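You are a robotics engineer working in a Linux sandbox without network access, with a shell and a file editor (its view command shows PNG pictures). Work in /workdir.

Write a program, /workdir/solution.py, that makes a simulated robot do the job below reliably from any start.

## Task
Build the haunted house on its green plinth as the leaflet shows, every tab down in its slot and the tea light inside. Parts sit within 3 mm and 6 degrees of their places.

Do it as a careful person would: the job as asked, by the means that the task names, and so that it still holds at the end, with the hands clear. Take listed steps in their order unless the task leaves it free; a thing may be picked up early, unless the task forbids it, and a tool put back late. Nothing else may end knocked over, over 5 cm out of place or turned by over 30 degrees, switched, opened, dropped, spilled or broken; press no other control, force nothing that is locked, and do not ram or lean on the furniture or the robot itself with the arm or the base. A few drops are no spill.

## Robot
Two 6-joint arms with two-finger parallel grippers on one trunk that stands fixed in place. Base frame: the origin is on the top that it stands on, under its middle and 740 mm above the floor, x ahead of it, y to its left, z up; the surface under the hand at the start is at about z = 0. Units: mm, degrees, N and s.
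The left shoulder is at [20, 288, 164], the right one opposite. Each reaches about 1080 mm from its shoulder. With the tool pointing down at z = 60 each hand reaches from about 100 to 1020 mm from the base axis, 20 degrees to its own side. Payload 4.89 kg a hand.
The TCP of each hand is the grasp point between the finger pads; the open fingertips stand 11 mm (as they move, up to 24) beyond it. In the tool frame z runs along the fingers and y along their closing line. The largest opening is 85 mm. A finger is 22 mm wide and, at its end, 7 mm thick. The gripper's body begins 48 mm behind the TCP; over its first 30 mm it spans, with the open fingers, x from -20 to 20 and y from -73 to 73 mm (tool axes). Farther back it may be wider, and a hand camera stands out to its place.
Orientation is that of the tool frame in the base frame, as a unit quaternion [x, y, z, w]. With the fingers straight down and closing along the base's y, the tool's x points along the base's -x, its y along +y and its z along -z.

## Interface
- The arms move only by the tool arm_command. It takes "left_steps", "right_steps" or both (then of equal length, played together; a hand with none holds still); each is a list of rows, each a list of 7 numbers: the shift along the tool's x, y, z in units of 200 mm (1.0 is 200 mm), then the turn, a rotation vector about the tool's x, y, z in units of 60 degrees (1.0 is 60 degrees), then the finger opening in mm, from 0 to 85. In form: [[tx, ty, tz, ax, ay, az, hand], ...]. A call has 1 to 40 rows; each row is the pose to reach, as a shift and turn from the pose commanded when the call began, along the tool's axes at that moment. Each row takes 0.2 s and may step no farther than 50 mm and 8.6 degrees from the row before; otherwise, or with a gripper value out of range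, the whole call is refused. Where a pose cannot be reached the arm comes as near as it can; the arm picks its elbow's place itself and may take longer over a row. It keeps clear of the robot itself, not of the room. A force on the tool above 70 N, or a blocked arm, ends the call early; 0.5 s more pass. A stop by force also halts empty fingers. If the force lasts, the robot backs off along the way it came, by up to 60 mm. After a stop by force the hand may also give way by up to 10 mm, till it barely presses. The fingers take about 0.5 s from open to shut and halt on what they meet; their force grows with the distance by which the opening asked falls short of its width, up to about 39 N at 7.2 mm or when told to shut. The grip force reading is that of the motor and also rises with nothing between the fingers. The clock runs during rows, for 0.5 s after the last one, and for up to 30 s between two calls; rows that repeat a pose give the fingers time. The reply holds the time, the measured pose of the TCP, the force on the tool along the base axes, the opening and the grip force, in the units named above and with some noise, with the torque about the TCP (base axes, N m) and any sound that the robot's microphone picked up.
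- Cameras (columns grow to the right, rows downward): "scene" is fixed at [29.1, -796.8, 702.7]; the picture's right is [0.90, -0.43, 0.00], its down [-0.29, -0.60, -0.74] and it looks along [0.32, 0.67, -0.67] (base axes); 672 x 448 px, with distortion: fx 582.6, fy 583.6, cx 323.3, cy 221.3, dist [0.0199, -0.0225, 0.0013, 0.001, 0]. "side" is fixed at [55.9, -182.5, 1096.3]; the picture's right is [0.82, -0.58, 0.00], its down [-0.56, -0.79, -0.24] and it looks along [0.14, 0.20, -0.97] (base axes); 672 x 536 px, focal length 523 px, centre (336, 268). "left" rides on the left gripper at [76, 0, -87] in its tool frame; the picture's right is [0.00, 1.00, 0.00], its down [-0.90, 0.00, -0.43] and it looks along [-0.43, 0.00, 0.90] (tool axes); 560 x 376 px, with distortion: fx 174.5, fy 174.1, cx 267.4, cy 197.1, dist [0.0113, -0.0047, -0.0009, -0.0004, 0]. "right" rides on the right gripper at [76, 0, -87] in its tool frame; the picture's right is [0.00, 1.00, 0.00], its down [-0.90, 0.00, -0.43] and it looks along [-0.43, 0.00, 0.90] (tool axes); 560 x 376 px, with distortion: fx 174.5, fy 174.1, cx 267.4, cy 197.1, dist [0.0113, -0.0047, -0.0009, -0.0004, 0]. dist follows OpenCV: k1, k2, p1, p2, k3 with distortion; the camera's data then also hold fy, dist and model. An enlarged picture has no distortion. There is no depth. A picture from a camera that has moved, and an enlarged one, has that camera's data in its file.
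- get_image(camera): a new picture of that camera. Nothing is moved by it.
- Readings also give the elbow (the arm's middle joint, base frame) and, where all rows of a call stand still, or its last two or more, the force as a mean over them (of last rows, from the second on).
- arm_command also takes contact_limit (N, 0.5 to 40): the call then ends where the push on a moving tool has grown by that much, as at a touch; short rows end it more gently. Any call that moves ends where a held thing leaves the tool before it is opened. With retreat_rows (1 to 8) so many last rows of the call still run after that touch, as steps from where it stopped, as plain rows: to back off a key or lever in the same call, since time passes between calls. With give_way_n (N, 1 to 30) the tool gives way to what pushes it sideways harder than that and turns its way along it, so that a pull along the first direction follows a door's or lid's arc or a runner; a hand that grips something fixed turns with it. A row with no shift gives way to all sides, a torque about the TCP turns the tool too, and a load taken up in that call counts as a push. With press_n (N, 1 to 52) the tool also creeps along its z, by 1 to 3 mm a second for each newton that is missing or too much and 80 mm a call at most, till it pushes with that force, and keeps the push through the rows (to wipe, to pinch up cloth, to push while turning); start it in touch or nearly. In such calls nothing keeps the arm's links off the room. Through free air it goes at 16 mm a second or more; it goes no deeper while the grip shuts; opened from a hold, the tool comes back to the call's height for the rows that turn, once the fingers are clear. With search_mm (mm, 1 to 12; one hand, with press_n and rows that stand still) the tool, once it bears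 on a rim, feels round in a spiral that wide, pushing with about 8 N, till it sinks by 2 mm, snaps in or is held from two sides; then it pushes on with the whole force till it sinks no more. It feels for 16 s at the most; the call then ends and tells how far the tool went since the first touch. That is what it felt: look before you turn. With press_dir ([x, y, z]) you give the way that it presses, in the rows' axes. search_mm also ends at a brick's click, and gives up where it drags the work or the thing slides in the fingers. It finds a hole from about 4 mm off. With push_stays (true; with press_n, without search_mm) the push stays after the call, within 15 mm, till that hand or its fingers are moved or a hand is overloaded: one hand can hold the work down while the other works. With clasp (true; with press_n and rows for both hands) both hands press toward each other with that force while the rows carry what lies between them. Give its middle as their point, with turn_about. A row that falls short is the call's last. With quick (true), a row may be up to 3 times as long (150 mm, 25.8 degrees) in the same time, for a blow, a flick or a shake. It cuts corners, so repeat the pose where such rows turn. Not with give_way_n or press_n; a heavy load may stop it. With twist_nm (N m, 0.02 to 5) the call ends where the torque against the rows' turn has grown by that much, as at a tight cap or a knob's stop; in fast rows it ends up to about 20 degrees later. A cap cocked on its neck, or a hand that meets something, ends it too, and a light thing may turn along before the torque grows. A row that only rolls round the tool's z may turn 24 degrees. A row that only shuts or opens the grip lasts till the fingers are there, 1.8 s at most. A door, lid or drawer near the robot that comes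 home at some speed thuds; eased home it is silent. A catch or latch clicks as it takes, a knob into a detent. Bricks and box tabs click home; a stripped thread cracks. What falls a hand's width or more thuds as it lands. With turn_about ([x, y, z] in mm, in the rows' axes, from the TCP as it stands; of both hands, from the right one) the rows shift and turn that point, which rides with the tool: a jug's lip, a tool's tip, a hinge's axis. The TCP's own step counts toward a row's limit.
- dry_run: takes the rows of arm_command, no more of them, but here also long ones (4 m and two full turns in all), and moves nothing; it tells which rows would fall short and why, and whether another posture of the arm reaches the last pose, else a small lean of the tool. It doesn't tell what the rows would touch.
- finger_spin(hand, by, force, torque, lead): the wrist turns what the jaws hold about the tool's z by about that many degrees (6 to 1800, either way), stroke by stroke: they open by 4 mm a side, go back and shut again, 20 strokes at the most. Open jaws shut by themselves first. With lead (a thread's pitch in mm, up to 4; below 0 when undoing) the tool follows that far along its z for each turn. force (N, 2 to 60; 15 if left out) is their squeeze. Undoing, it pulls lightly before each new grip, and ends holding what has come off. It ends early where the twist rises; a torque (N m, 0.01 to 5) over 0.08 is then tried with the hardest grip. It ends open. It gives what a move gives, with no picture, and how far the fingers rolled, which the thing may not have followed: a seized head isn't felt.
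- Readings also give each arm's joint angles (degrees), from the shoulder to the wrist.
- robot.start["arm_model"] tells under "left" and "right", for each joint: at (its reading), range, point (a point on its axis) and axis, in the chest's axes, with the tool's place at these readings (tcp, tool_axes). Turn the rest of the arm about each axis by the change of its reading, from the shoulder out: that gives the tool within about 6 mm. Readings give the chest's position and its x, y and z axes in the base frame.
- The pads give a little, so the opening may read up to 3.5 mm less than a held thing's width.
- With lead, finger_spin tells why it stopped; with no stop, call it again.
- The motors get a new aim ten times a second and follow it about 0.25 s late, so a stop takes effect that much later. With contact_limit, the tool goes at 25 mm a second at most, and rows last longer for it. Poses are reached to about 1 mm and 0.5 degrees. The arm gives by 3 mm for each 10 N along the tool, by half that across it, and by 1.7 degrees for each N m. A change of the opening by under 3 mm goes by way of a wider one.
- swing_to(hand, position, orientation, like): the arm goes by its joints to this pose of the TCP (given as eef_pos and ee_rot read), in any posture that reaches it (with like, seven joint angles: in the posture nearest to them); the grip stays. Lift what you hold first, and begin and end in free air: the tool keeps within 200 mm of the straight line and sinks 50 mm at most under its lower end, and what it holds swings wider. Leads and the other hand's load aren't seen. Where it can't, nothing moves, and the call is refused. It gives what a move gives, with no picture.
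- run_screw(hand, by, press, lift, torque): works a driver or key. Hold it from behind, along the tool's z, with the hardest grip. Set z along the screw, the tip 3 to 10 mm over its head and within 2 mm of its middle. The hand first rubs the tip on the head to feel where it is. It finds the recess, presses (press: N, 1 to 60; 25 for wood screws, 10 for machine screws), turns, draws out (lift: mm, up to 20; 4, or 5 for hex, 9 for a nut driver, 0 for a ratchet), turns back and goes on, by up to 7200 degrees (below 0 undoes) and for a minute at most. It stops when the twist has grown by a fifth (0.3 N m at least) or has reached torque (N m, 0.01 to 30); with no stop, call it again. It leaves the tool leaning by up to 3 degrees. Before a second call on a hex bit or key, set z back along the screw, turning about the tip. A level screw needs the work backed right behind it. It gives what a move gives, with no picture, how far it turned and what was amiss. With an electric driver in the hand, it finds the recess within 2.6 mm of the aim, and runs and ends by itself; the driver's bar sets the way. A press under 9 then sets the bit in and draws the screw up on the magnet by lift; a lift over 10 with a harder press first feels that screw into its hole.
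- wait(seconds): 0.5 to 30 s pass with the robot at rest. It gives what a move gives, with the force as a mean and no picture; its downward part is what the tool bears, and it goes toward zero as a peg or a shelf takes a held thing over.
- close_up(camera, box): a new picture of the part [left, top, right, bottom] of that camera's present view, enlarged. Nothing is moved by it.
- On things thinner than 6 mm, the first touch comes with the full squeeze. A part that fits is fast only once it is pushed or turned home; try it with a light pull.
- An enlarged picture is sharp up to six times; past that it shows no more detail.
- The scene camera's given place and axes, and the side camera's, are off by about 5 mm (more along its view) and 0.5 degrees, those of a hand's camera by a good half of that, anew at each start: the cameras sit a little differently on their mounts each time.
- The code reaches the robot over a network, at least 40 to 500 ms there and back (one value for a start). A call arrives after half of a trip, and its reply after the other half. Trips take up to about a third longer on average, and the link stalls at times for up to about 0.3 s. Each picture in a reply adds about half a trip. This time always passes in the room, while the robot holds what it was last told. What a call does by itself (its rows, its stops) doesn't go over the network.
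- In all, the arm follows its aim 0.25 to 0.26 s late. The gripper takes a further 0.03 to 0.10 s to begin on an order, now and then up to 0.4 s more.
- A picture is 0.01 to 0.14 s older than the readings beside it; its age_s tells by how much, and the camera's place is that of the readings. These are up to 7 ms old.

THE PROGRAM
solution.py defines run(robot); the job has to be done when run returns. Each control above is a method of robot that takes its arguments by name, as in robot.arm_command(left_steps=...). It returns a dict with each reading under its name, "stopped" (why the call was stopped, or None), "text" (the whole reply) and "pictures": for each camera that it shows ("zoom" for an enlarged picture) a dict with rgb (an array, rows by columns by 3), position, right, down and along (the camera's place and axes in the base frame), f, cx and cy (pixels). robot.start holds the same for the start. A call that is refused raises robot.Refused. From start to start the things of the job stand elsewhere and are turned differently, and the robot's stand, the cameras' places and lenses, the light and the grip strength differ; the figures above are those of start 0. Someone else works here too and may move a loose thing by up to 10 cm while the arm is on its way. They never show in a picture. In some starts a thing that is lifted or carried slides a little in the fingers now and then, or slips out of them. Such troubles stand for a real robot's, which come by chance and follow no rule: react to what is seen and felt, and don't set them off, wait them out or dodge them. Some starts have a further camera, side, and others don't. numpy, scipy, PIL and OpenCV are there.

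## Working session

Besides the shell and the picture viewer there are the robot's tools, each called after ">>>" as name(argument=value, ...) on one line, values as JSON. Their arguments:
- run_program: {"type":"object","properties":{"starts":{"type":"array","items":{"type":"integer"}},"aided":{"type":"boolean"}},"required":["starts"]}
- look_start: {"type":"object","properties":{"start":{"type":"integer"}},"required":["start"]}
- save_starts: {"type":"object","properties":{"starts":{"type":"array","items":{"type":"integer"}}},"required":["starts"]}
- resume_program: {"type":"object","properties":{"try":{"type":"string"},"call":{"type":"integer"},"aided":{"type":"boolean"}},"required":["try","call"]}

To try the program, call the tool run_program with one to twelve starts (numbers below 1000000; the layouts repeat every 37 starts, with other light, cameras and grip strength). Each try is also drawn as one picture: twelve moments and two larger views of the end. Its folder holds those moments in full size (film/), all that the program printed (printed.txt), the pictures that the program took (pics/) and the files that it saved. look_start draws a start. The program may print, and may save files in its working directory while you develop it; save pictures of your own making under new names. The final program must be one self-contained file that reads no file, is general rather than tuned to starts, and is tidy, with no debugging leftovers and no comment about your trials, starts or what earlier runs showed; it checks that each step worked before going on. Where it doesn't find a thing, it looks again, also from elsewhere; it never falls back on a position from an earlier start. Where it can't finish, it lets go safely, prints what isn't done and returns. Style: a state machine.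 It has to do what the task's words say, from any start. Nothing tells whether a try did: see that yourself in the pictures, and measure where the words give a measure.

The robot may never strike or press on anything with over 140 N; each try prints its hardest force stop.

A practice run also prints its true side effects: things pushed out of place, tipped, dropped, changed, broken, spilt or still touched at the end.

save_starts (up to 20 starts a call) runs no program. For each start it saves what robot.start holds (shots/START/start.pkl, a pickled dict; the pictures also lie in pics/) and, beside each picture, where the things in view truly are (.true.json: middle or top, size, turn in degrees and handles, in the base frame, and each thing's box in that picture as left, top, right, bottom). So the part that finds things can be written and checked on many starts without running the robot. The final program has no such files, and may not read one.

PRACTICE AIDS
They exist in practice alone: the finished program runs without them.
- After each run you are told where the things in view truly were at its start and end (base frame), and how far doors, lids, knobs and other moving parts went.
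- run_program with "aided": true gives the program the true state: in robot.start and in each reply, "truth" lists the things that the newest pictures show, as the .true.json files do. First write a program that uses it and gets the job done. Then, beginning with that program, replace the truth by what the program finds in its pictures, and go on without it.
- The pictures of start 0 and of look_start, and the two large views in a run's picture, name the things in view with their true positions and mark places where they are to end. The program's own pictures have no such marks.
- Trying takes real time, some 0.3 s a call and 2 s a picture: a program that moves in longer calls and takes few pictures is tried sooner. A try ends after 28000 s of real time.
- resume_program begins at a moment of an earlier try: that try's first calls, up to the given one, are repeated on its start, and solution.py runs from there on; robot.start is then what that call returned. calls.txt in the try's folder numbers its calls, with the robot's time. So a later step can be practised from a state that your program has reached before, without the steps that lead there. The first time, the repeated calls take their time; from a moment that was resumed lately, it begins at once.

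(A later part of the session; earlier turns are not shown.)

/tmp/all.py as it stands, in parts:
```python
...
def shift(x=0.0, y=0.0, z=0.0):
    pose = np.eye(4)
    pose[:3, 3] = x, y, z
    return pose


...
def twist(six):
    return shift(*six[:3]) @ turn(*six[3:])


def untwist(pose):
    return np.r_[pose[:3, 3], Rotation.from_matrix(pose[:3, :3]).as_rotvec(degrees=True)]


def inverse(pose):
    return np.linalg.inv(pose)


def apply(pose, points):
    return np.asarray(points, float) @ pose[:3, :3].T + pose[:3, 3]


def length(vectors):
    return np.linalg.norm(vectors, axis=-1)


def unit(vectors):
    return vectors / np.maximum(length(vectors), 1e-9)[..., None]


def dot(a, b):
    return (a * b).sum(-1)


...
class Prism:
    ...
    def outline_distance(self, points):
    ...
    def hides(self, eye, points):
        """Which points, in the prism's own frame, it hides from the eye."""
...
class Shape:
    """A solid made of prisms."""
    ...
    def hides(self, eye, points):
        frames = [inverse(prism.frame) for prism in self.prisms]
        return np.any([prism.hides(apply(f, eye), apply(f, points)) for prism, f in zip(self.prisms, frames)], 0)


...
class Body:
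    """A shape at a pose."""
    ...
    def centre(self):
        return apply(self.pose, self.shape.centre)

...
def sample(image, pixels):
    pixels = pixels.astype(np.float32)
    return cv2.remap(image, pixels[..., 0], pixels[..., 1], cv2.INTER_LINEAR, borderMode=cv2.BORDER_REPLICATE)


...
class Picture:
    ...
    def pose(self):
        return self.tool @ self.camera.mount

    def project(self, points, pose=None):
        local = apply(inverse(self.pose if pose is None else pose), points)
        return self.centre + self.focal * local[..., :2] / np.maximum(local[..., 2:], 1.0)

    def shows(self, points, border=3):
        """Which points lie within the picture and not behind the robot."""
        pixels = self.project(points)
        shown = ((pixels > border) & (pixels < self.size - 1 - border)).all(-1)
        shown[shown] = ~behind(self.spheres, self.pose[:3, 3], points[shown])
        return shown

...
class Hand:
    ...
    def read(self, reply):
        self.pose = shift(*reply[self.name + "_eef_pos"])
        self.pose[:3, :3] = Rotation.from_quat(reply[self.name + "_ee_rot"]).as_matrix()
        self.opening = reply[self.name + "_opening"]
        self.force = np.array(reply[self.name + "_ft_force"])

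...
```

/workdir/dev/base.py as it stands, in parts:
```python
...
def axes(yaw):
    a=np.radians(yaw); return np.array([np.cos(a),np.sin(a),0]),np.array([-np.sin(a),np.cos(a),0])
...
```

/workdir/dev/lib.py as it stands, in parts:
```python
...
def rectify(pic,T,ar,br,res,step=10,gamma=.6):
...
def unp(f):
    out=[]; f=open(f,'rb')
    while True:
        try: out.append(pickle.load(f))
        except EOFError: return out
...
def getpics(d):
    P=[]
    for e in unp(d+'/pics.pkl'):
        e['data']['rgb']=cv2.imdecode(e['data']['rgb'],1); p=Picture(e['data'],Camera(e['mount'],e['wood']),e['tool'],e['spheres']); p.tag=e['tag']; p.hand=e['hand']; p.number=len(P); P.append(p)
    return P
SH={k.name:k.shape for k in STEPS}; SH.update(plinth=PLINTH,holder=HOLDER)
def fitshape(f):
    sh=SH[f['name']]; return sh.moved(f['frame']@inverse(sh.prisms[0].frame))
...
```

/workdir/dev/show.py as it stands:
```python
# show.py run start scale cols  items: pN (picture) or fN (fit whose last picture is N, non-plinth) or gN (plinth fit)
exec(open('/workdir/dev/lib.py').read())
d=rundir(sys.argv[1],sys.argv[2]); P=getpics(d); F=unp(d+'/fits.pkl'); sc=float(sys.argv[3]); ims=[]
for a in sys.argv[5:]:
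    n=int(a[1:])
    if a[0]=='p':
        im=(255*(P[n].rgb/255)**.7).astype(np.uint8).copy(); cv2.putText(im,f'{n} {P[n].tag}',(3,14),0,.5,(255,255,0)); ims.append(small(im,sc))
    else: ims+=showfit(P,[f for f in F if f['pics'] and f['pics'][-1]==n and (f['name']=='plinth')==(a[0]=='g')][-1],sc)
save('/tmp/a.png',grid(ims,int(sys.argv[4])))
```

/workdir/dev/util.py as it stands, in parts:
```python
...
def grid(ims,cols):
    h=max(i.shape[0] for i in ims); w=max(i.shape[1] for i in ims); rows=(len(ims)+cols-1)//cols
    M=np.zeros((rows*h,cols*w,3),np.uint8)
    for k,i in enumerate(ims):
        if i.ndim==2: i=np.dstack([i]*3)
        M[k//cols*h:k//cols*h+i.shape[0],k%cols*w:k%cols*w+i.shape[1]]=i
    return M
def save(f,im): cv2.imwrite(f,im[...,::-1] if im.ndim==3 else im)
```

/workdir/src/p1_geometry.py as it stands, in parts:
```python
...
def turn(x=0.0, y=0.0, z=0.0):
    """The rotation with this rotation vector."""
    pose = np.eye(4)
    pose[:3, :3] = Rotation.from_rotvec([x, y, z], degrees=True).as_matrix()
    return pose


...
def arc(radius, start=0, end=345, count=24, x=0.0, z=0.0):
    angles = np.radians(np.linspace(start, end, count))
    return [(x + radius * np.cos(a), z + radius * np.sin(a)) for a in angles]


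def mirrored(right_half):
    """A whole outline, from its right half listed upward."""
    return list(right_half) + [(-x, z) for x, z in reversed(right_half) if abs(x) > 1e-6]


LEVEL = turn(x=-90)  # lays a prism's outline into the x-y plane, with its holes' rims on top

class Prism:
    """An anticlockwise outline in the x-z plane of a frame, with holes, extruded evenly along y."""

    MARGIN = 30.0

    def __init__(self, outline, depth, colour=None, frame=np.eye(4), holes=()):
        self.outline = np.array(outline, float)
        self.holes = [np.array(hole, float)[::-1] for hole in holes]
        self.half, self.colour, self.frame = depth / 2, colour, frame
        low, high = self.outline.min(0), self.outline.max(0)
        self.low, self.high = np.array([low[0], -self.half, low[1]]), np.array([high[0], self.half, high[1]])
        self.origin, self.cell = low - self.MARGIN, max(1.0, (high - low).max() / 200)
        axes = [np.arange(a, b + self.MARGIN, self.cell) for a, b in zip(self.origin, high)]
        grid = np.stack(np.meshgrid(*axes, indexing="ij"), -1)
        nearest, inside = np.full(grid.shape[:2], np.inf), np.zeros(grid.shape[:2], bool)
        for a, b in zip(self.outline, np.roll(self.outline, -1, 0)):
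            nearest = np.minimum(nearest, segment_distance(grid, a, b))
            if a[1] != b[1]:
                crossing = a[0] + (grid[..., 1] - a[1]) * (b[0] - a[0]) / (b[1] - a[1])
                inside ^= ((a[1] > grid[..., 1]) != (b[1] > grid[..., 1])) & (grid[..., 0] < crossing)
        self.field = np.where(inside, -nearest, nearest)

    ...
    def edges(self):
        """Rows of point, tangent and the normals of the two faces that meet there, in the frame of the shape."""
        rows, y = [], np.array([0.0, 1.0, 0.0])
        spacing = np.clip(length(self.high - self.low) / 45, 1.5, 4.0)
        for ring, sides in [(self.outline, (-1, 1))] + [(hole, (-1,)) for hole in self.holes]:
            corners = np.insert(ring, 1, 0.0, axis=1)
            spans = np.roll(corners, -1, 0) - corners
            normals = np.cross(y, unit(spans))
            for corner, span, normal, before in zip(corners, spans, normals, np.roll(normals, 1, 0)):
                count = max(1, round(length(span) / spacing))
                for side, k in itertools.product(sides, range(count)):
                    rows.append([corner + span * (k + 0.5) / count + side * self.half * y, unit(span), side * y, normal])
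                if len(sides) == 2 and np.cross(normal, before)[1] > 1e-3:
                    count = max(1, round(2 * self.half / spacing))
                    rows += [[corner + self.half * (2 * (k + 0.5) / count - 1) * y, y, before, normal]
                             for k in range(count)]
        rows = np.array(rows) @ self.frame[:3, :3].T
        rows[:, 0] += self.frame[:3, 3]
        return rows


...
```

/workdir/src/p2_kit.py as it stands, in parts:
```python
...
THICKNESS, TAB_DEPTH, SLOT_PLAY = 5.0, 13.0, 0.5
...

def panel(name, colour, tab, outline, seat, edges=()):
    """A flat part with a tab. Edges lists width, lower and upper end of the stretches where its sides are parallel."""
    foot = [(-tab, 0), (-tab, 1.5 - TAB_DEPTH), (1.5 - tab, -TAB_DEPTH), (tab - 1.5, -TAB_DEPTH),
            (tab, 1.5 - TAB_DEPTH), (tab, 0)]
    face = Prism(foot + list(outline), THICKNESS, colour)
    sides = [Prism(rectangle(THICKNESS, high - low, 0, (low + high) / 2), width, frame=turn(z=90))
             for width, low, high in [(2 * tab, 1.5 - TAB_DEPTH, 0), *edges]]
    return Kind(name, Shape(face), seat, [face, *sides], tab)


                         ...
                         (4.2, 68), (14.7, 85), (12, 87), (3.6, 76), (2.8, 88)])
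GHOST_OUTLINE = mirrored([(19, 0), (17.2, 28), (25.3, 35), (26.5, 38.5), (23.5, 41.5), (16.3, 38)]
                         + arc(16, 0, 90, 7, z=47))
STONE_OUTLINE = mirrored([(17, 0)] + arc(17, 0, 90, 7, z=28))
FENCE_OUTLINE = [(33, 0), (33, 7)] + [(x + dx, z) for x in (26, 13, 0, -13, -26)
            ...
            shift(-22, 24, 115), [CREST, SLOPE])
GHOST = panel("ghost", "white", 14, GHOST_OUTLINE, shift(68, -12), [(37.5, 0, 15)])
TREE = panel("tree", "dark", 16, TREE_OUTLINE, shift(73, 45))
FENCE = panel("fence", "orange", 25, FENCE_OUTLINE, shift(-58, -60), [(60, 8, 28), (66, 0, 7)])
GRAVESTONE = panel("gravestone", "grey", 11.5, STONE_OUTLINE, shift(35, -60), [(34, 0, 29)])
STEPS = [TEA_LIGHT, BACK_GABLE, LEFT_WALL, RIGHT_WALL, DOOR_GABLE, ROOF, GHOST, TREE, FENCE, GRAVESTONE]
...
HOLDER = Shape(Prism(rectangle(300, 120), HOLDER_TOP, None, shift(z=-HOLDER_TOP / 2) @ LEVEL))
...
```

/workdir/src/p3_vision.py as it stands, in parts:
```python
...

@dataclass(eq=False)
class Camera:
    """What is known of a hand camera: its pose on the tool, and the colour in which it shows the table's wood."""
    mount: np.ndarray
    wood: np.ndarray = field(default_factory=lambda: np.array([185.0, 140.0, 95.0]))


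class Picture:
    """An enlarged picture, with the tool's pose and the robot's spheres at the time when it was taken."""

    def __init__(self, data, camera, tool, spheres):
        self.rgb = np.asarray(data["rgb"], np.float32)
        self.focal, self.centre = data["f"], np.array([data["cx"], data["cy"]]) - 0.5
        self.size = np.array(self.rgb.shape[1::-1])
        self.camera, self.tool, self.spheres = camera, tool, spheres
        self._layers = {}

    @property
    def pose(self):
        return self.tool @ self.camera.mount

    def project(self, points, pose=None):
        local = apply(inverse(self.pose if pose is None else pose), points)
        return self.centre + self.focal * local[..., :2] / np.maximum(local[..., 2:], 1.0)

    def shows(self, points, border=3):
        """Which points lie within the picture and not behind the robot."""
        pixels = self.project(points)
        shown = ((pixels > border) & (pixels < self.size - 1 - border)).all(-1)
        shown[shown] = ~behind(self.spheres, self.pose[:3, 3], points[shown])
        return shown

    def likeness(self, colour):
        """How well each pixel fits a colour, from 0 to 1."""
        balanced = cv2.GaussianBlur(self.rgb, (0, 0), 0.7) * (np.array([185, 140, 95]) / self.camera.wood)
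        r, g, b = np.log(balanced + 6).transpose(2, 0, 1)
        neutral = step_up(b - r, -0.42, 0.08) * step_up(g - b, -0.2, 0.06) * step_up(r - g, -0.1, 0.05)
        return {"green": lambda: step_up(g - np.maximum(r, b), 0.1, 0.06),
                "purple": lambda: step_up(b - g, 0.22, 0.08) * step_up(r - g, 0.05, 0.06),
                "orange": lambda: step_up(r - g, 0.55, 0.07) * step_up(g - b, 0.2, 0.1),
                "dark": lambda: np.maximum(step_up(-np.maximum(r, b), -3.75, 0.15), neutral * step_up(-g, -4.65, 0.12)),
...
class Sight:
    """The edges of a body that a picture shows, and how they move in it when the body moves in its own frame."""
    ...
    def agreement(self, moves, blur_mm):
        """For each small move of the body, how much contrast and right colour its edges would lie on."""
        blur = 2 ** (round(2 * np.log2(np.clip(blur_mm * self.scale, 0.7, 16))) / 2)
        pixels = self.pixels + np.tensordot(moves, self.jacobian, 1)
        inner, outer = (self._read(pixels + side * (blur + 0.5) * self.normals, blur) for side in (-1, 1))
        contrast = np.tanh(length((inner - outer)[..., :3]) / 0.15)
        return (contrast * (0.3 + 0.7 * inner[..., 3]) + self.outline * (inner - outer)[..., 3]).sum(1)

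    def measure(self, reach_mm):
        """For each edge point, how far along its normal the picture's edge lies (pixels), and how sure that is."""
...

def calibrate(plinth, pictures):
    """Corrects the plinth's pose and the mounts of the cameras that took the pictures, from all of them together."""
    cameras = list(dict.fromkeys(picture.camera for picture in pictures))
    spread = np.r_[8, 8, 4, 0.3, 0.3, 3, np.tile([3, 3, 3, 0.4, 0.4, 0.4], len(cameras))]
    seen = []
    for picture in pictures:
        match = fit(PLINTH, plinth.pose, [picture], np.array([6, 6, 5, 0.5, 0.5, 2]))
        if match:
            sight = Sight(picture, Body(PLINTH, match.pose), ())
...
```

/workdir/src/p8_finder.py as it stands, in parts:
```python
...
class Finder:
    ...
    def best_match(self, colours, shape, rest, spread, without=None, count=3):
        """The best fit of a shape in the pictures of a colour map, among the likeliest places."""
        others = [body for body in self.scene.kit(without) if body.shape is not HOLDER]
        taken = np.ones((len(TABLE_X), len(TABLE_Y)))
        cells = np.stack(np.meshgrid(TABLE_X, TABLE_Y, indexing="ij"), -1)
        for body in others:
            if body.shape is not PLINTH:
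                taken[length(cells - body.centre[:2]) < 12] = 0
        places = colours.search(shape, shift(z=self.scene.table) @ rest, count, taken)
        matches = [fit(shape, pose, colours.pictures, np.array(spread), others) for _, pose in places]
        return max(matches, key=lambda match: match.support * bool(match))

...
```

View /workdir/runs/015_start4/film.png

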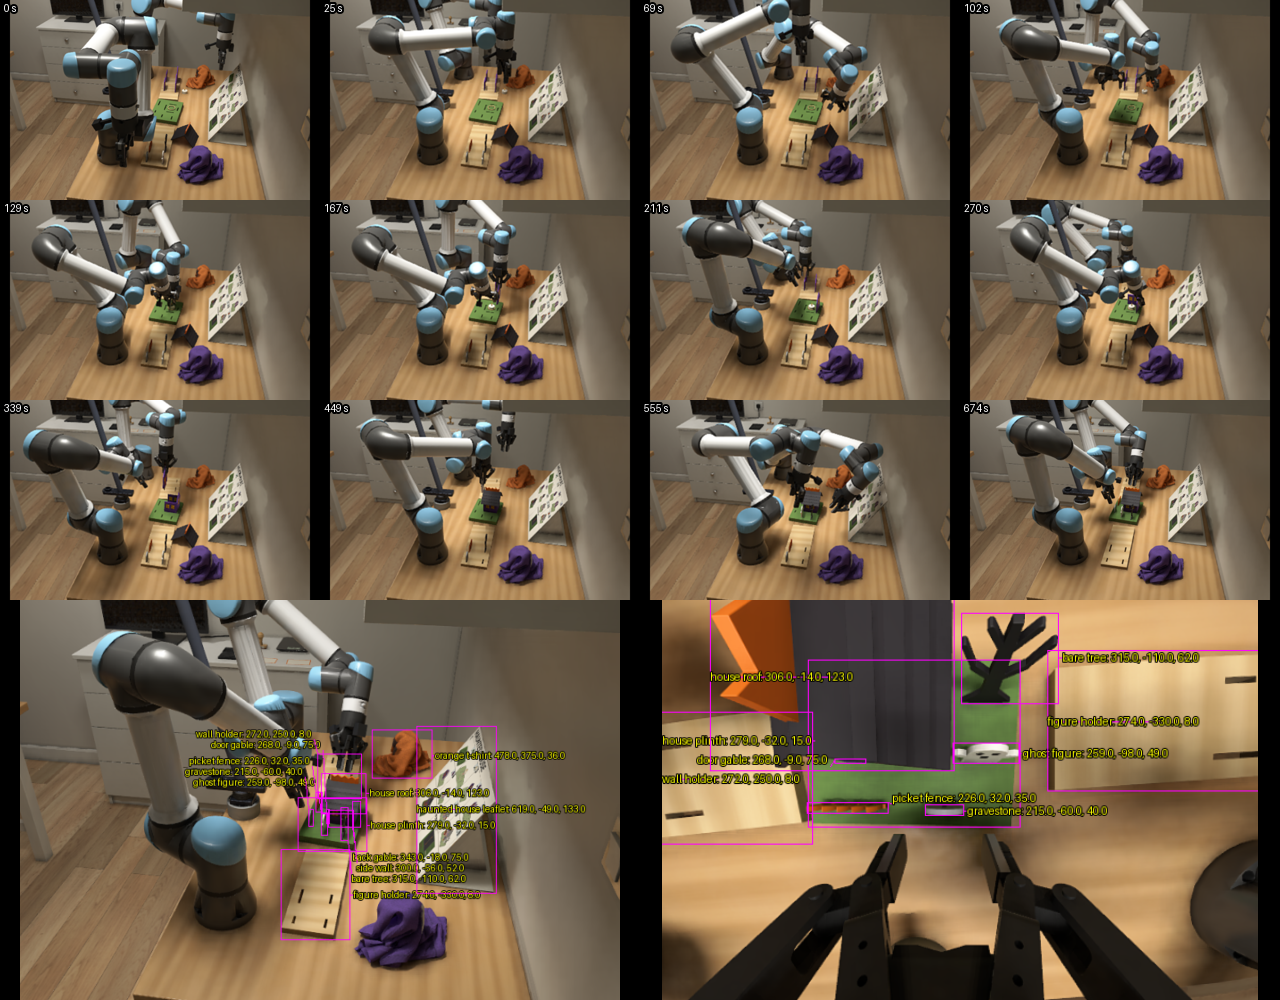

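```bash
cd /workdir && python3 dev/show.py 15 1 .7 2 f68 f71 && cp /tmp/a.png /tmp/b.png && python3 dev/show.py 15 2 .7 2 f74 && cp /tmp/a.png /tmp/c.png && python3 dev/show.py 15 4 .7 2 f103 && python3 -c "
import cv2,numpy as np
cv2.imwrite('/tmp/a.png',np.vstack([cv2.imread(f'/tmp/{n}.png') for n in 'bca']))"
```

```text
(no output)
```

View /tmp/a.png

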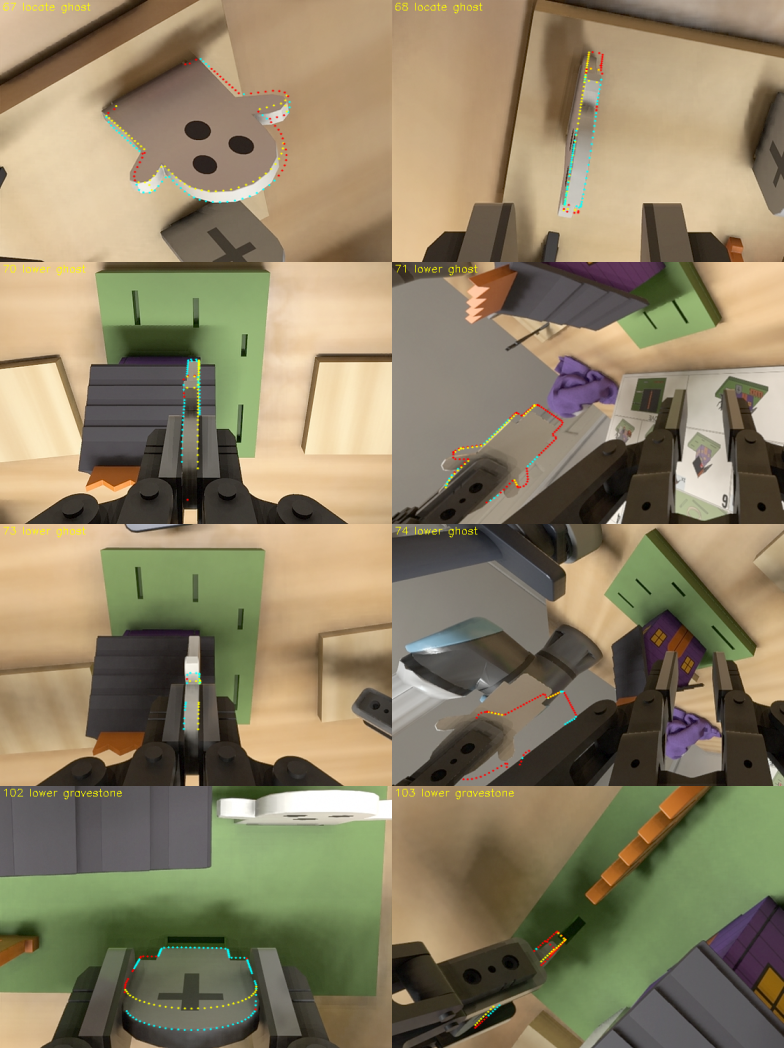

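```bash
cd /workdir && cat > /tmp/t9.py <<'E'
exec(open('/workdir/dev/lib.py').read())
from collections import defaultdict
S=defaultdict(list); rnd=np.random.default_rng(0)
for d in sorted(glob.glob('/workdir/runs/015_*')):
    P=getpics(d); F=unp(d+'/fits.pkl')
    for f in F:
        if not f['pics'] or len(f['pics'])>2 or f['name'] in('holder',): continue
        sh=fitshape(f); b=Body(sh,f['pose']); others=[Body(SH[a],q) for a,q in f['others']]
        for n,t,m in zip(f['pics'],f['tools'],f['mounts']):
            p=P[n]; p.tool=t; p.camera.mount=m
            bal=np.log(cv2.GaussianBlur(p.rgb,(0,0),.7)*(np.array([185,140,95])/p.camera.wood)+6)
            def take(name,pts,occ):
                k=p.shows(pts)
                for o in occ:
                    if k.any(): k[k]=~o.hides(p.pose[:3,3],pts[k])
                if k.sum()>3: S[name].append(sample(bal.astype(np.float32),p.project(pts[k])[None])[0])
            if f['name']=='plinth': continue
            pr=sh.prisms[0]; q=rnd.uniform(pr.low,pr.high,(300,3)); q=q[pr.outline_distance(q)<-2.5]; q[:,1]=np.sign(q[:,1])*(pr.half+.3)
            if f['name']=='tea light': q=np.array([(18.7*np.cos(a),h,18.7*np.sin(a)) for a in np.arange(0,6.28,.2) for h in(-4,0,4)])
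            if f['name']!='roof': take(f['name'].split()[-1],apply(f['pose']@pr.frame,q),[b]+others)
            if f['state'].startswith('locate'):
                for o in others:
                    if o.shape is HOLDER: take('holder',apply(o.pose,np.c_[rnd.uniform(-140,140,400),rnd.uniform(-52,52,400),np.ones(400)]),[b]+others)
                take('table',np.c_[b.centre[:2]+rnd.uniform(-90,90,(200,2)),np.ones(200)],[b]+others)
for k,v in S.items():
    v=np.concatenate(v); r,g,b=v.T; Q=[3,15,50,85,97]
    print('%-10s'%k,len(v),'g',np.percentile(g,Q),'r-g',np.percentile(r-g,Q),'g-b',np.percentile(g-b,Q))
E
python3 /tmp/t9.py
```

```text
light      1661 g [3.61 4.21 4.65 5.01 5.17] r-g [0.05 0.12 0.21 0.32 0.42] g-b [0.11 0.18 0.28 0.39 0.51]
table      2544 g [3.65 4.43 4.96 5.17 5.26] r-g [0.27 0.31 0.34 0.38 0.53] g-b [0.16 0.27 0.34 0.39 0.56]
gable      5689 g [3.12 3.37 3.67 4.28 4.71] r-g [0.05 0.3  0.6  0.74 0.89] g-b [-0.87 -0.78 -0.51  0.21  1.5 ]
holder     5974 g [3.38 4.58 5.11 5.29 5.37] r-g [0.19 0.24 0.27 0.31 0.49] g-b [0.18 0.25 0.28 0.33 0.42]
wall       6552 g [2.84 3.2  3.56 4.32 4.76] r-g [-0.04  0.28  0.55  0.69  0.77] g-b [-0.82 -0.72 -0.3   0.32  1.54]
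ghost      1223 g [3.33 3.99 4.52 4.77 5.06] r-g [-0.03  0.15  0.23  0.32  0.37] g-b [0.03 0.1  0.16 0.27 0.49]
tree       314 g [2.91 3.15 3.54 4.05 4.39] r-g [-0.15 -0.07  0.22  0.28  0.34] g-b [-0.03  0.07  0.2   0.46  0.58]
fence      310 g [2.8  3.3  3.84 4.28 4.52] r-g [0.18 0.57 0.9  0.97 0.98] g-b [0.24 0.48 0.97 1.19 1.3 ]
gravestone 773 g [3.38 3.81 4.2  4.42 4.72] r-g [-0.09 -0.01  0.19  0.25  0.28] g-b [0.08 0.1  0.15 0.4  0.51]
```

```bash
cd /workdir && python3 - <<'E'
def sub(f,a,b):
    s=open(f).read(); assert s.count(a)==1,(f,a,s.count(a)); open(f,'w').write(s.replace(a,b))
f='src/p3_vision.py'
s=open(f).read(); i=s.index('@dataclass\nclass Match'); j=s.index('def calibrate')
s=s[:i]+'''@dataclass
class Match:
    """A fitted pose. Support is the share of its visible outline that the pictures confirm, count the number of
    points on that outline, and sharpness how exactly all its visible edges lie on those of the pictures."""
    pose: np.ndarray
    support: float = 0.0
    count: int = 0
    sharpness: float = 0.0

    def __bool__(self):
        return bool(self.support > 0.55 and self.count >= 12)


def sights_of(shape, pose, pictures, others):
    sights = [Sight(picture, Body(shape, pose), others) for picture in pictures]
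    return [sight for sight in sights if len(sight.pixels) > 3]


def judge(shape, pose, pictures, others=()):
    """How well the pictures agree with a shape at a pose."""
    found, exact = [[0.0]], [[0.0]]
    for sight in sights_of(shape, pose, pictures, others):
        offsets, strengths = sight.measure(0.8)
        found.append(np.minimum(2 * strengths, 1)[sight.outline])
        exact.append(np.minimum(2 * strengths, 1) * np.exp(-offsets ** 2 / (0.5 + (0.35 * sight.scale) ** 2)))
    found = np.concatenate(found)
    return Match(pose, found.mean(), len(found) - 1, np.concatenate(exact).mean())


def roam(shape, guess, pictures, spread, others, random):
    """A rough fit, by drawing poses ever closer round the best ones so far, in ever sharper pictures."""
    pose, doubt = guess, np.diag(spread ** 2)
    blur = max(spread[:3].max(), np.radians(spread[3:].max()) * shape.radius / 2) / 2
    while blur > 0.3 and (sights := sights_of(shape, pose, pictures, others)):
        count = sum(len(sight.pixels) for sight in sights)
        moved, mean = untwist(inverse(guess) @ pose), np.zeros(6)
        for _ in range(4):
            moves = random.multivariate_normal(mean, doubt, 300)
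            score = sum(sight.agreement(moves, blur) for sight in sights) / count
            best = moves[np.argsort(0.004 * (((moves + moved) / spread) ** 2).sum(1) - score)[:30]]
            mean, doubt = best.mean(0), 0.25 * doubt + 0.75 * np.cov(best.T)
        pose, blur, doubt = pose @ twist(mean), blur / 2, 2 * doubt + np.diag((spread / 12) ** 2)
    return pose


def polish(shape, guess, pose, pictures, spread, others):
    """Takes a nearly right pose to where its edges lie best on those of the pictures."""
    for reach in (1.5, 1.0, 0.7):
        sights = sights_of(shape, pose, pictures, others)
        if not sights:
            break
        rows = np.concatenate([dot(sight.jacobian, sight.normals).T for sight in sights])
        offsets, weights = np.concatenate([sight.measure(reach) for sight in sights], 1)
        moved, move = untwist(inverse(guess) @ pose), np.zeros(6)
        for width in (3.0, 1.5, 0.7, 0.5, 0.5):
            weighted = rows.T * weights ** 2 / (1 + ((offsets - rows @ move) / width) ** 2)
            move = np.linalg.solve(weighted @ rows + np.diag(spread ** -2.0), weighted @ offsets - moved / spread ** 2)
        pose = pose @ twist(move)
    return judge(shape, pose, pictures, others)


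def fit(shape, guess, pictures, spread, others=(), reaches=(0.35, 0.7, 1.0, 1.0)):
    """Fits a shape's edges to pictures. Spread is the guess's doubt along and about the shape's own axes."""
    spread, random = np.maximum(spread, 1e-3), np.random.default_rng(0)
    rough = [guess, *(roam(shape, guess, pictures, reach * spread, others, random) for reach in reaches)]
    matches = [polish(shape, guess, pose, pictures, spread, others) for pose in rough]
    return max(matches, key=lambda m: m.sharpness - 0.003 * ((untwist(inverse(guess) @ m.pose) / spread) ** 2).sum())


'''+s[j:]
open(f,'w').write(s)
sub('src/p8_finder.py','np.array(spread), others) for _, pose in places]','np.array(spread), others, [1.0]) for _, pose in places]')
E
cat > dev/bench.py <<'E'
exec(open('/workdir/dev/lib.py').read())
import os
def cases(pattern,names):
    for d in sorted(glob.glob('/workdir/runs/'+pattern)):
        P=getpics(d)
        for f in unp(d+'/fits.pkl'):
            if len(f['pics'])!=2 or f['name'] not in names: continue
            if f['state'].startswith('lower') and f['spread'][0]>2: continue
            pics=[]
            for n,t,m in zip(f['pics'],f['tools'],f['mounts']):
                p=copy.copy(P[n]); p.tool=t; p.camera=Camera(m,p.camera.wood); p._layers={}; pics.append(p)
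            yield d[-10:]+str(f['pics']),f,fitshape(f),pics,[Body(SH[a],q) for a,q in f['others']]
REF=pickle.load(open('/tmp/ref.pkl','rb')) if os.path.exists('/tmp/ref.pkl') else {}
def bench(pattern,names,n=6,reaches=(1.0,)):
    tot=[]; rnd=np.random.default_rng(1)
    for key,f,sh,pics,others in cases(pattern,names):
        sp=np.array([4,.6,4,1,6,1.]) if f['state'].startswith('lower') else np.array([5,5,3,3,3,3*(f['name']!='tea light')])
        if key not in REF: REF[key]=max([fit(sh,g,pics,sp,others,(.3,.3,.5,.5,.7,.7,1,1)) for g in(f['guess'],f['pose'])],key=lambda m:m.sharpness).pose
        ref=REF[key]; ok=0
        for k in range(n):
            m=fit(sh,ref@twist(rnd.normal(size=6)*sp*.8),pics,sp,others,reaches)
            ok+=length(apply(m.pose,sh.points)-apply(ref,sh.points)).max()<1.3
        j=judge(sh,ref,pics,others); tot.append(ok/n)
        if ok<n-1 or j.support<.8: print('  ',key,f['state'],'ok',ok,'sup %.2f sharp %.2f'%(j.support,j.sharpness),untwist(inverse(f['pose'])@ref))
    pickle.dump(REF,open('/tmp/ref.pkl','wb')); print(names,len(tot),np.mean(tot))
E
cat > /tmp/t10.py <<'E'
exec(open('/workdir/dev/bench.py').read())
bench('015_*',['ghost','gravestone','tea light','tree','fence'])
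old=Picture.likeness
Picture.likeness=lambda s,c: old(s,None if c in('white','grey') else c)
bench('015_*',['ghost','gravestone','tea light'])
E
time python3 /tmp/t10.py
```

```text
   015_start0[16, 17] locate tea light ok 6 sup 0.77 sharp 0.51 [ 0.01  0.01  0.    0.15 -0.06  0.  ]
   015_start1[16, 17] locate tea light ok 6 sup 0.79 sharp 0.52 [-0.03  0.02 -0.01  0.06  0.11 -0.  ]
   015_start1[67, 68] locate ghost ok 2 sup 0.68 sharp 0.48 [-1.12  2.53  0.64  2.5   1.37 -2.33]
   015_start2[70, 71] locate ghost ok 0 sup 0.67 sharp 0.43 [ 0.8   0.42  0.52  0.22 -1.58 -0.91]
   015_start4[70, 71] locate ghost ok 6 sup 0.77 sharp 0.45 [ 0.01  0.04 -0.03  0.02  0.03  0.04]
   015_start4[75, 76] lower ghost ok 5 sup 0.69 sharp 0.48 [ 0.03  0.01 -0.01  0.01 -0.04 -0.02]
   015_start4[77, 78] check ghost ok 5 sup 0.67 sharp 0.55 [ 0.78  0.05 -0.94  0.09 -1.94  0.04]
   015_start4[102, 103] lower gravestone ok 0 sup 0.64 sharp 0.38 [ 0.92  0.08 -1.07  0.48 -0.32 -0.28]
['ghost', 'gravestone', 'tea light', 'tree', 'fence'] 26 0.8717948717948718
   015_start1[67, 68] locate ghost ok 5 sup 0.76 sharp 0.53 [-1.12  2.53  0.64  2.5   1.37 -2.33]
   015_start2[70, 71] locate ghost ok 0 sup 0.77 sharp 0.49 [ 0.8   0.42  0.52  0.22 -1.58 -0.91]
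   015_start4[70, 71] locate ghost ok 0 sup 0.80 sharp 0.46 [ 0.01  0.04 -0.03  0.02  0.03  0.04]
   015_start4[77, 78] check ghost ok 0 sup 0.76 sharp 0.64 [ 0.78  0.05 -0.94  0.09 -1.94  0.04]
   015_start4[102, 103] lower gravestone ok 0 sup 0.78 sharp 0.46 [ 0.92  0.08 -1.07  0.48 -0.32 -0.28]
   015_start4[104, 105] check gravestone ok 3 sup 0.95 sharp 0.77 [-0.26 -0.02  0.   -0.03  0.55 -0.02]
['ghost', 'gravestone', 'tea light'] 20 0.7416666666666667
real	1m48.218s
user	2m0.123s
sys	0m0.530s
```

```bash
cd /workdir && cat > /tmp/t11.py <<'E'
exec(open('/workdir/dev/bench.py').read())
ims=[]
for key,f,sh,pics,others in cases('015_*',['ghost']):
    T=REF[key]@sh.prisms[0].frame
    p=max(pics,key=lambda p:abs(dot(unit(p.pose[:3,3]-T[:3,3]),T[:3,1])))
    sg=np.sign(dot(p.pose[:3,3]-T[:3,3],T[:3,1])); res=.2
    im=rectify(p,T@shift(0,2.5*sg),(-34,34),(-18,72),res,10)
    o=sh.prisms[0].outline; cv2.polylines(im,[np.int32(np.c_[(o[:,0]+34)/res,(72-o[:,1])/res]*16)],True,(255,0,0),1,cv2.LINE_AA,4); ims.append(im); print(key,f['state'])
save('/tmp/a.png',grid(ims[:4],4))
E
python3 /tmp/t11.py
```

```text
015_start1[67, 68] locate ghost
015_start2[70, 71] locate ghost
015_start4[70, 71] locate ghost
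015_start4[75, 76] lower ghost
015_start4[77, 78] check ghost
```

View /tmp/a.png

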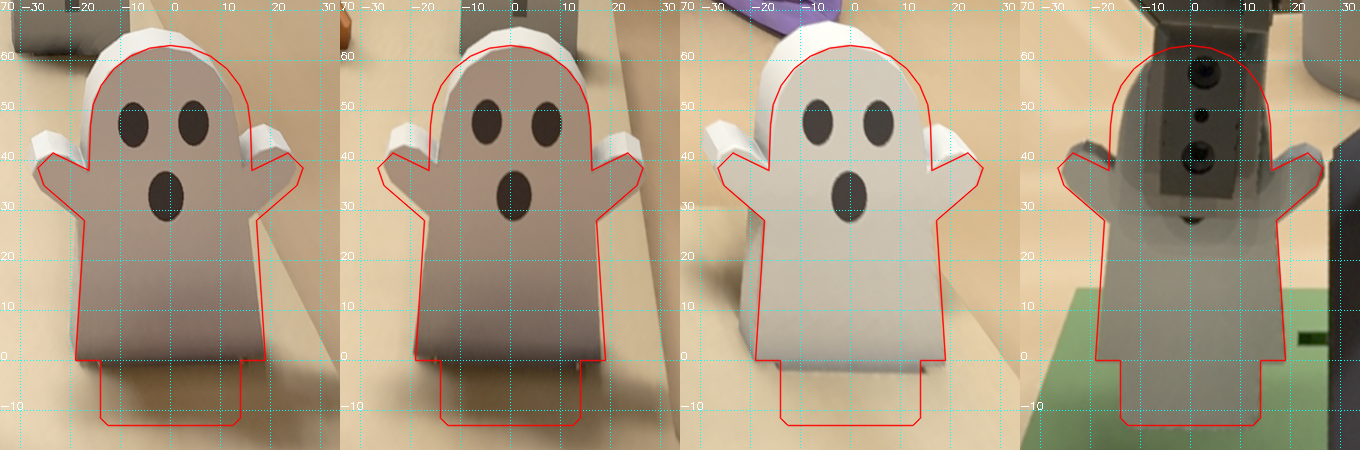

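```bash
cd /workdir && cat > /tmp/t11.py <<'E'
exec(open('/workdir/dev/bench.py').read())
ims=[]
for n,xr,zr,res in (('gravestone',(-24,24),(-16,50),.16),('tree',(-34,34),(-16,92),.25),('fence',(-38,38),(-16,42),.2)):
  for key,f,sh,pics,others in cases('015_*',[n]):
    if not f['state'].startswith('locate'): continue
    T=REF[key]@sh.prisms[0].frame
    p=max(pics,key=lambda p:abs(dot(unit(p.pose[:3,3]-T[:3,3]),T[:3,1])))
    sg=np.sign(dot(p.pose[:3,3]-T[:3,3],T[:3,1]))
    im=rectify(p,T@shift(0,2.5*sg),xr,zr,res,10)
    o=sh.prisms[0].outline; cv2.polylines(im,[np.int32(np.c_[(o[:,0]-xr[0])/res,(zr[1]-o[:,1])/res]*16)],True,(255,0,0),1,cv2.LINE_AA,4); ims.append(im); print(key,f['state'],judge(sh,REF[key],pics,others))
save('/tmp/a.png',grid(ims[:4],4))
E
python3 /tmp/t11.py | grep -v "^ *\["
```

```text
015_start4[97, 98] locate gravestone Match(pose=array([[  -0.04,    1.  ,    0.01,  231.7 ],
015_start4[79, 80] locate tree Match(pose=array([[  -0.04,    1.  ,   -0.  ,  310.64],
015_start4[88, 89] locate fence Match(pose=array([[  -0.04,    1.  ,   -0.  ,  236.26],
```

View /tmp/a.png

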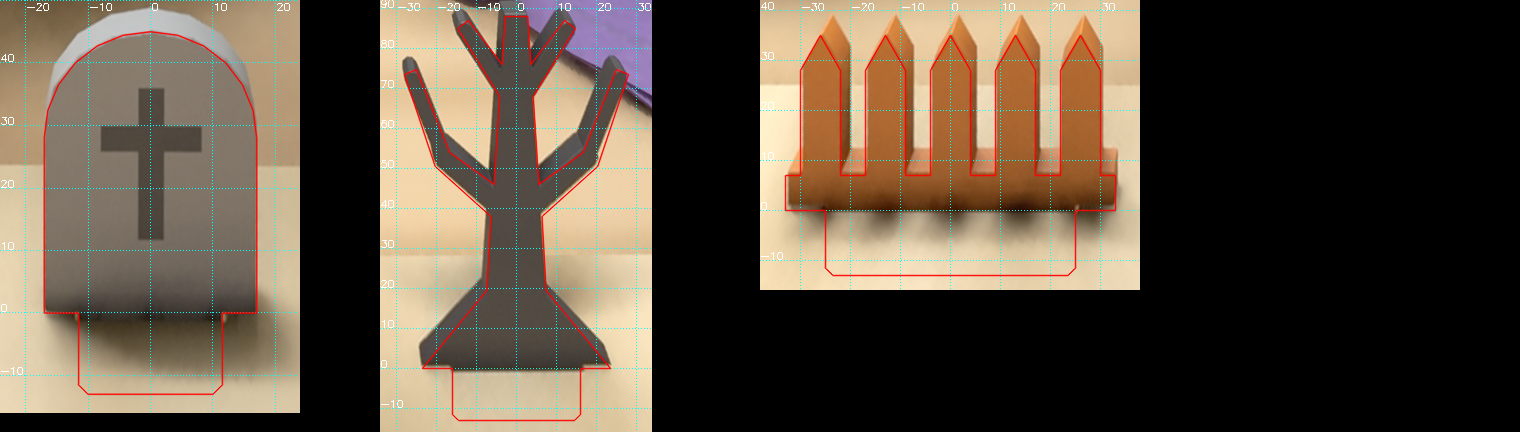

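```bash
cd /workdir && python3 - <<'E'
def sub(f,a,b):
    s=open(f).read(); assert s.count(a)==1,(f,a,s.count(a)); open(f,'w').write(s.replace(a,b))
f='src/p1_geometry.py'
sub(f,'''"""An anticlockwise outline in the x-z plane of a frame, with holes, extruded evenly along y."""''','''"""An anticlockwise outline in the x-z plane of a frame, extruded evenly along y, with dark marks on its faces."""''')
sub(f,"frame=np.eye(4), holes=()):","frame=np.eye(4), marks=()):")
sub(f,"self.holes = [np.array(hole, float)[::-1] for hole in holes]","self.marks = [np.array(mark, float)[::-1] for mark in marks]")
sub(f,"for ring, sides in [(self.outline, (-1, 1))] + [(hole, (-1,)) for hole in self.holes]:","for ring in [self.outline, *self.marks]:")
sub(f,"itertools.product(sides, range(count))","itertools.product((-1, 1), range(count))")
sub(f,"if len(sides) == 2 and np.cross","if ring is self.outline and np.cross")
sub(f,"LEVEL = turn(x=-90)  # lays a prism's outline into the x-y plane, with its holes' rims on top","LEVEL = turn(x=-90)  # lays a prism's outline into the x-y plane")
f='src/p2_kit.py'
sub(f,"outline, seat, edges=()):","outline, seat, edges=(), marks=()):")
sub(f,"Prism(foot + list(outline), THICKNESS, colour)","Prism(foot + list(outline), THICKNESS, colour, marks=marks)")
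sub(f,"[(37.5, 0, 15)])","[(37, 0, 12)], GHOST_FACE)")
sub(f,"[(34, 0, 29)])","[(34, 0, 29)], [CROSS])")
sub(f,"STONE_OUTLINE =","GHOST_FACE = [np.multiply(arc(1, 0, 324, 10), size) + middle\n              for size, middle in (((3, 4.5), (-6, 48)), ((3, 4.5), (6, 48)), ((3.5, 5), (0, 33)))]\nCROSS = mirrored([(2, 12), (2, 26), (8, 26), (8, 30), (2, 30), (2, 36)])\nSTONE_OUTLINE =")
E
cat > /tmp/t11.py <<'E'
exec(open('/workdir/dev/bench.py').read())
C=list(cases('015_*',['ghost']))
def make(v):
    o=mirrored([(v[0],0),(v[1],v[2]),(v[3],v[4]),(v[5],v[6]),(v[7],v[8]),(v[9],v[10])]+[(v[11]*x,v[12]+v[13]*z) for x,z in arc(1,0,90,6)])
    return panel('g','white',14,o,np.eye(4),(),GHOST_FACE).shape
v=np.array([19,16.3,28,25,35.5,26,39,23.5,41.5,15.3,38,14.5,46,17.])
poses=[]
for key,f,sh,pics,others in C:
    fr=sh.prisms[0].frame; poses.append(fit(make(v),REF[key]@fr,pics,np.array([1,1,1,1,1,1.]),others).pose)
def score(v):
    s=make(v); return sum(judge(s,P,c[3],c[4]).sharpness for P,c in zip(poses,C))/len(C)
best=score(v); print(best)
for step in (.8,.4,.4,.2):
    for i in range(len(v)):
        for sg in (1,-1):
            w=v.copy(); w[i]+=sg*step; s=score(w)
            if s>best+.002: best,v=s,w; break
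    poses=[polish(make(v),P,P,c[3],np.ones(6),c[4]).pose for P,c in zip(poses,C)]; best=score(v); print(best,v)
ims=[]
for T,c in zip(poses,C):
    p=max(c[3],key=lambda p:abs(dot(unit(p.pose[:3,3]-T[:3,3]),T[:3,1])))
    sg=np.sign(dot(p.pose[:3,3]-T[:3,3],T[:3,1])); res=.25
    im=rectify(p,T@shift(0,2.5*sg),(-34,34),(-18,72),res,10); pr=make(v).prisms[0]
    for o in [pr.outline]+pr.marks: cv2.polylines(im,[np.int32(np.c_[(o[:,0]+34)/res,(72-o[:,1])/res]*16)],True,(255,0,0),1,cv2.LINE_AA,4)
    ims.append(im)
save('/tmp/b.png',grid(ims[:4],4))
E
python3 /tmp/t11.py; python3 dev/show.py 15 2 .97 2 f67 f69;  python3 -c "
import sys; sys.path.insert(0,'dev')
from util import *
a,b=cv2.imread('/tmp/a.png'),cv2.imread('/tmp/b.png'); w=min(a.shape[1],b.shape[1])
cv2.imwrite('/tmp/a.png',np.vstack([b[:,:w],a[:,:w]]))"
```

```text
0.6136738547884388
0.6749139193887169 [19.  16.3 28.  25.8 35.5 26.  39.8 22.7 42.3 15.3 38.8 14.5 46.  17. ]
0.7033125288714789 [19.  16.3 28.  25.8 35.5 26.  39.8 22.3 42.3 15.7 39.2 14.9 46.  17. ]
0.7158504191883159 [19.  16.3 28.  25.8 35.5 26.  40.2 22.3 42.7 15.7 39.2 14.9 46.  17. ]
0.7271233705225217 [19.  16.5 28.  25.6 35.7 26.  40.2 22.3 42.7 15.7 39.2 14.9 46.  17. ]
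```

View /tmp/a.png

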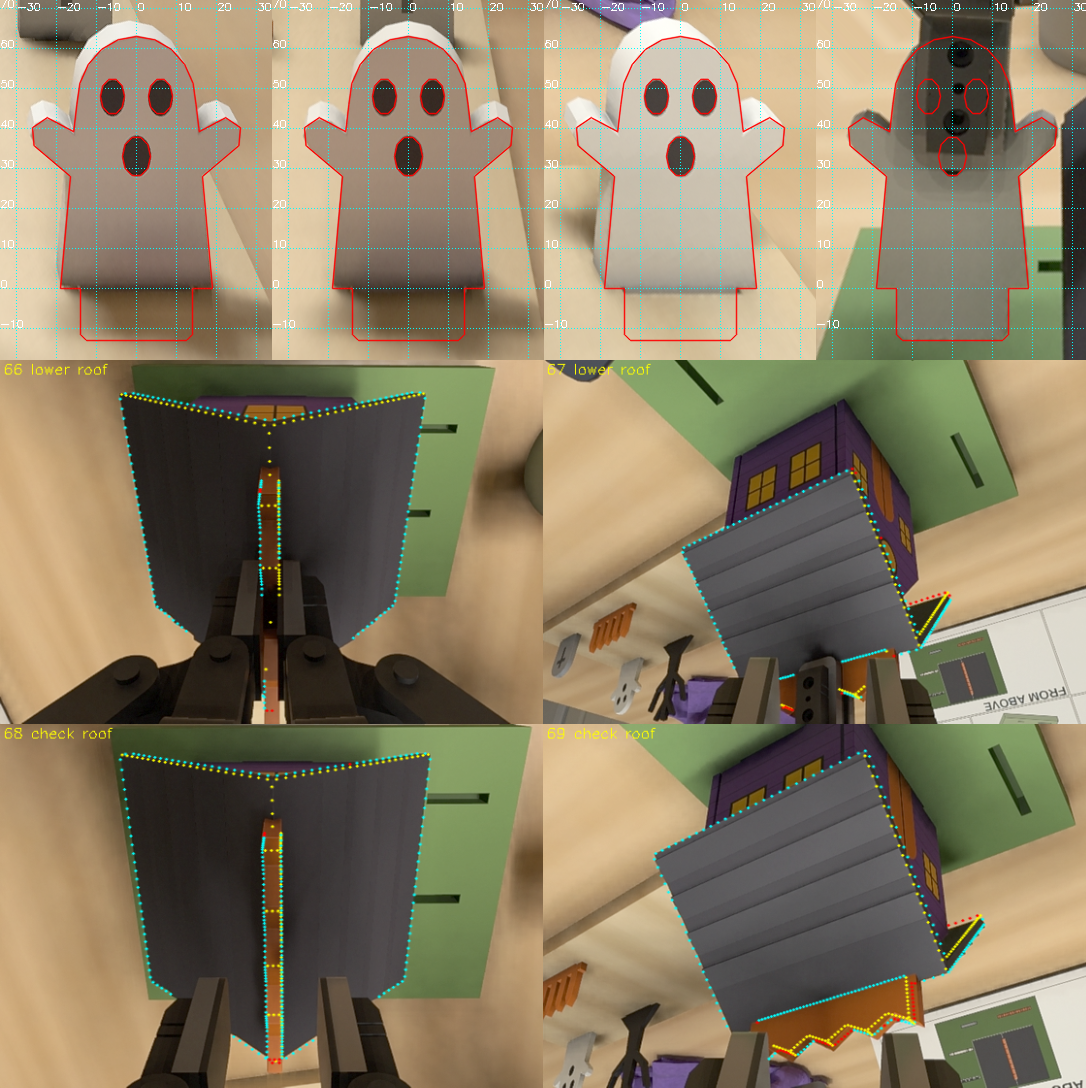

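```bash
cd /workdir && python3 - <<'E'
import re
f='src/p2_kit.py'; s=open(f).read(); i=s.index('GHOST_OUTLINE ='); j=s.index('GHOST_FACE =')
s=s[:i]+'''GHOST_OUTLINE = mirrored([(19, 0), (16.5, 28), (25.6, 35.7), (26, 40.2), (22.3, 42.7), (15.7, 39.2)]
                         + [(14.9 * x, 46 + 17 * z) for x, z in arc(1, 0, 90, 6)])
'''+s[j:]; open(f,'w').write(s)
E
cat > /tmp/t11.py <<'E'
exec(open('/workdir/dev/bench.py').read())
C=list(cases('015_*',['roof']))
def make(v):
    return Shape(Prism(mirrored([(0, v[10]), (v[0], -v[1]), (v[2], -v[3]), (0, v[4])]), v[5], "dark"), Prism(mirrored([(v[6], 4), (v[6], v[7]), (v[9]*1.5, v[8]), (v[9], v[7]), (v[9]/2, v[8]), (0, v[7])]), THICKNESS, "orange", turn(z=90)))
v=np.array([58,58,61.5,54.5,7,104,36,23,18,18,0.])
poses=[c[1]['pose']@c[1]['frame'] for c in C]
def score(v):
    s=make(v); return sum(judge(s,P,c[3],c[4]).sharpness for P,c in zip(poses,C))/len(C)
best=score(v); print(best)
for step in (1.5,.8,.8,.4,.4,.2):
    for i in range(len(v)):
        for sg in (1,-1):
            w=v.copy(); w[i]+=sg*step; s=score(w)
            if s>best+.002: best,v=s,w; break
    poses=[polish(make(v),P,P,c[3],np.ones(6),c[4]).pose for P,c in zip(poses,C)]; best=score(v); print(best,v)
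ims=[]
for T,c in zip(poses,C):
    print(c[0],c[1]['state'],T[:3,3])
    for p in c[3]:
        e=apply(inverse(T),p.pose[:3,3])
        if abs(e[1])>130:
            res=.3; im=rectify(p,T@shift(0,v[5]/2*np.sign(e[1])),(-70,70),(-66,30),res,10,.4); o=make(v).prisms[0].outline
            cv2.polylines(im,[np.int32(np.c_[(o[:,0]+70)/res,(30-o[:,1])/res]*16)],True,(255,0,0),1,cv2.LINE_AA,4); ims.append(im)
save('/tmp/a.png',grid(ims[:4],2))
E
python3 /tmp/t11.py
```

```text
0.5724881719173767
0.6272568612876593 [ 59.5  56.5  61.5  54.5   7.  104.   37.5  24.5  19.5  19.5   0. ]
0.6770290876852634 [ 58.7  56.5  61.5  54.5   7.  104.   38.3  25.3  18.7  20.3   0.8]
0.6946367761105081 [ 58.7  57.3  61.5  54.5   7.  104.   39.1  25.3  18.7  20.3   0.8]
0.7276227261432187 [ 58.7  57.3  61.5  54.9   7.  104.   39.5  25.3  18.7  20.3   0.8]
0.7539015789660986 [ 58.7  57.3  61.5  54.9   6.6 104.   39.9  25.3  18.7  20.3   0.8]
0.7608744900372845 [ 58.7  57.3  61.5  54.9   6.6 103.8  39.9  25.3  18.7  20.1   0.8]
015_start1[58, 59] locate roof [ 309.15 -196.34   63.18]
015_start1[63, 64] lower roof [302.63  35.71 158.33]
015_start1[65, 66] check roof [303.99  34.07 138.63]
015_start2[61, 62] locate roof [ 271.81 -192.99   71.06]
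015_start2[66, 67] lower roof [221.2  -35.64 158.16]
015_start2[68, 69] check roof [221.31 -34.33 138.5 ]
015_start4[61, 62] locate roof [ 405.73 -258.77   64.01]
015_start4[66, 67] lower roof [306.07 -13.13 158.22]
015_start4[68, 69] check roof [305.48 -13.78 138.64]
```

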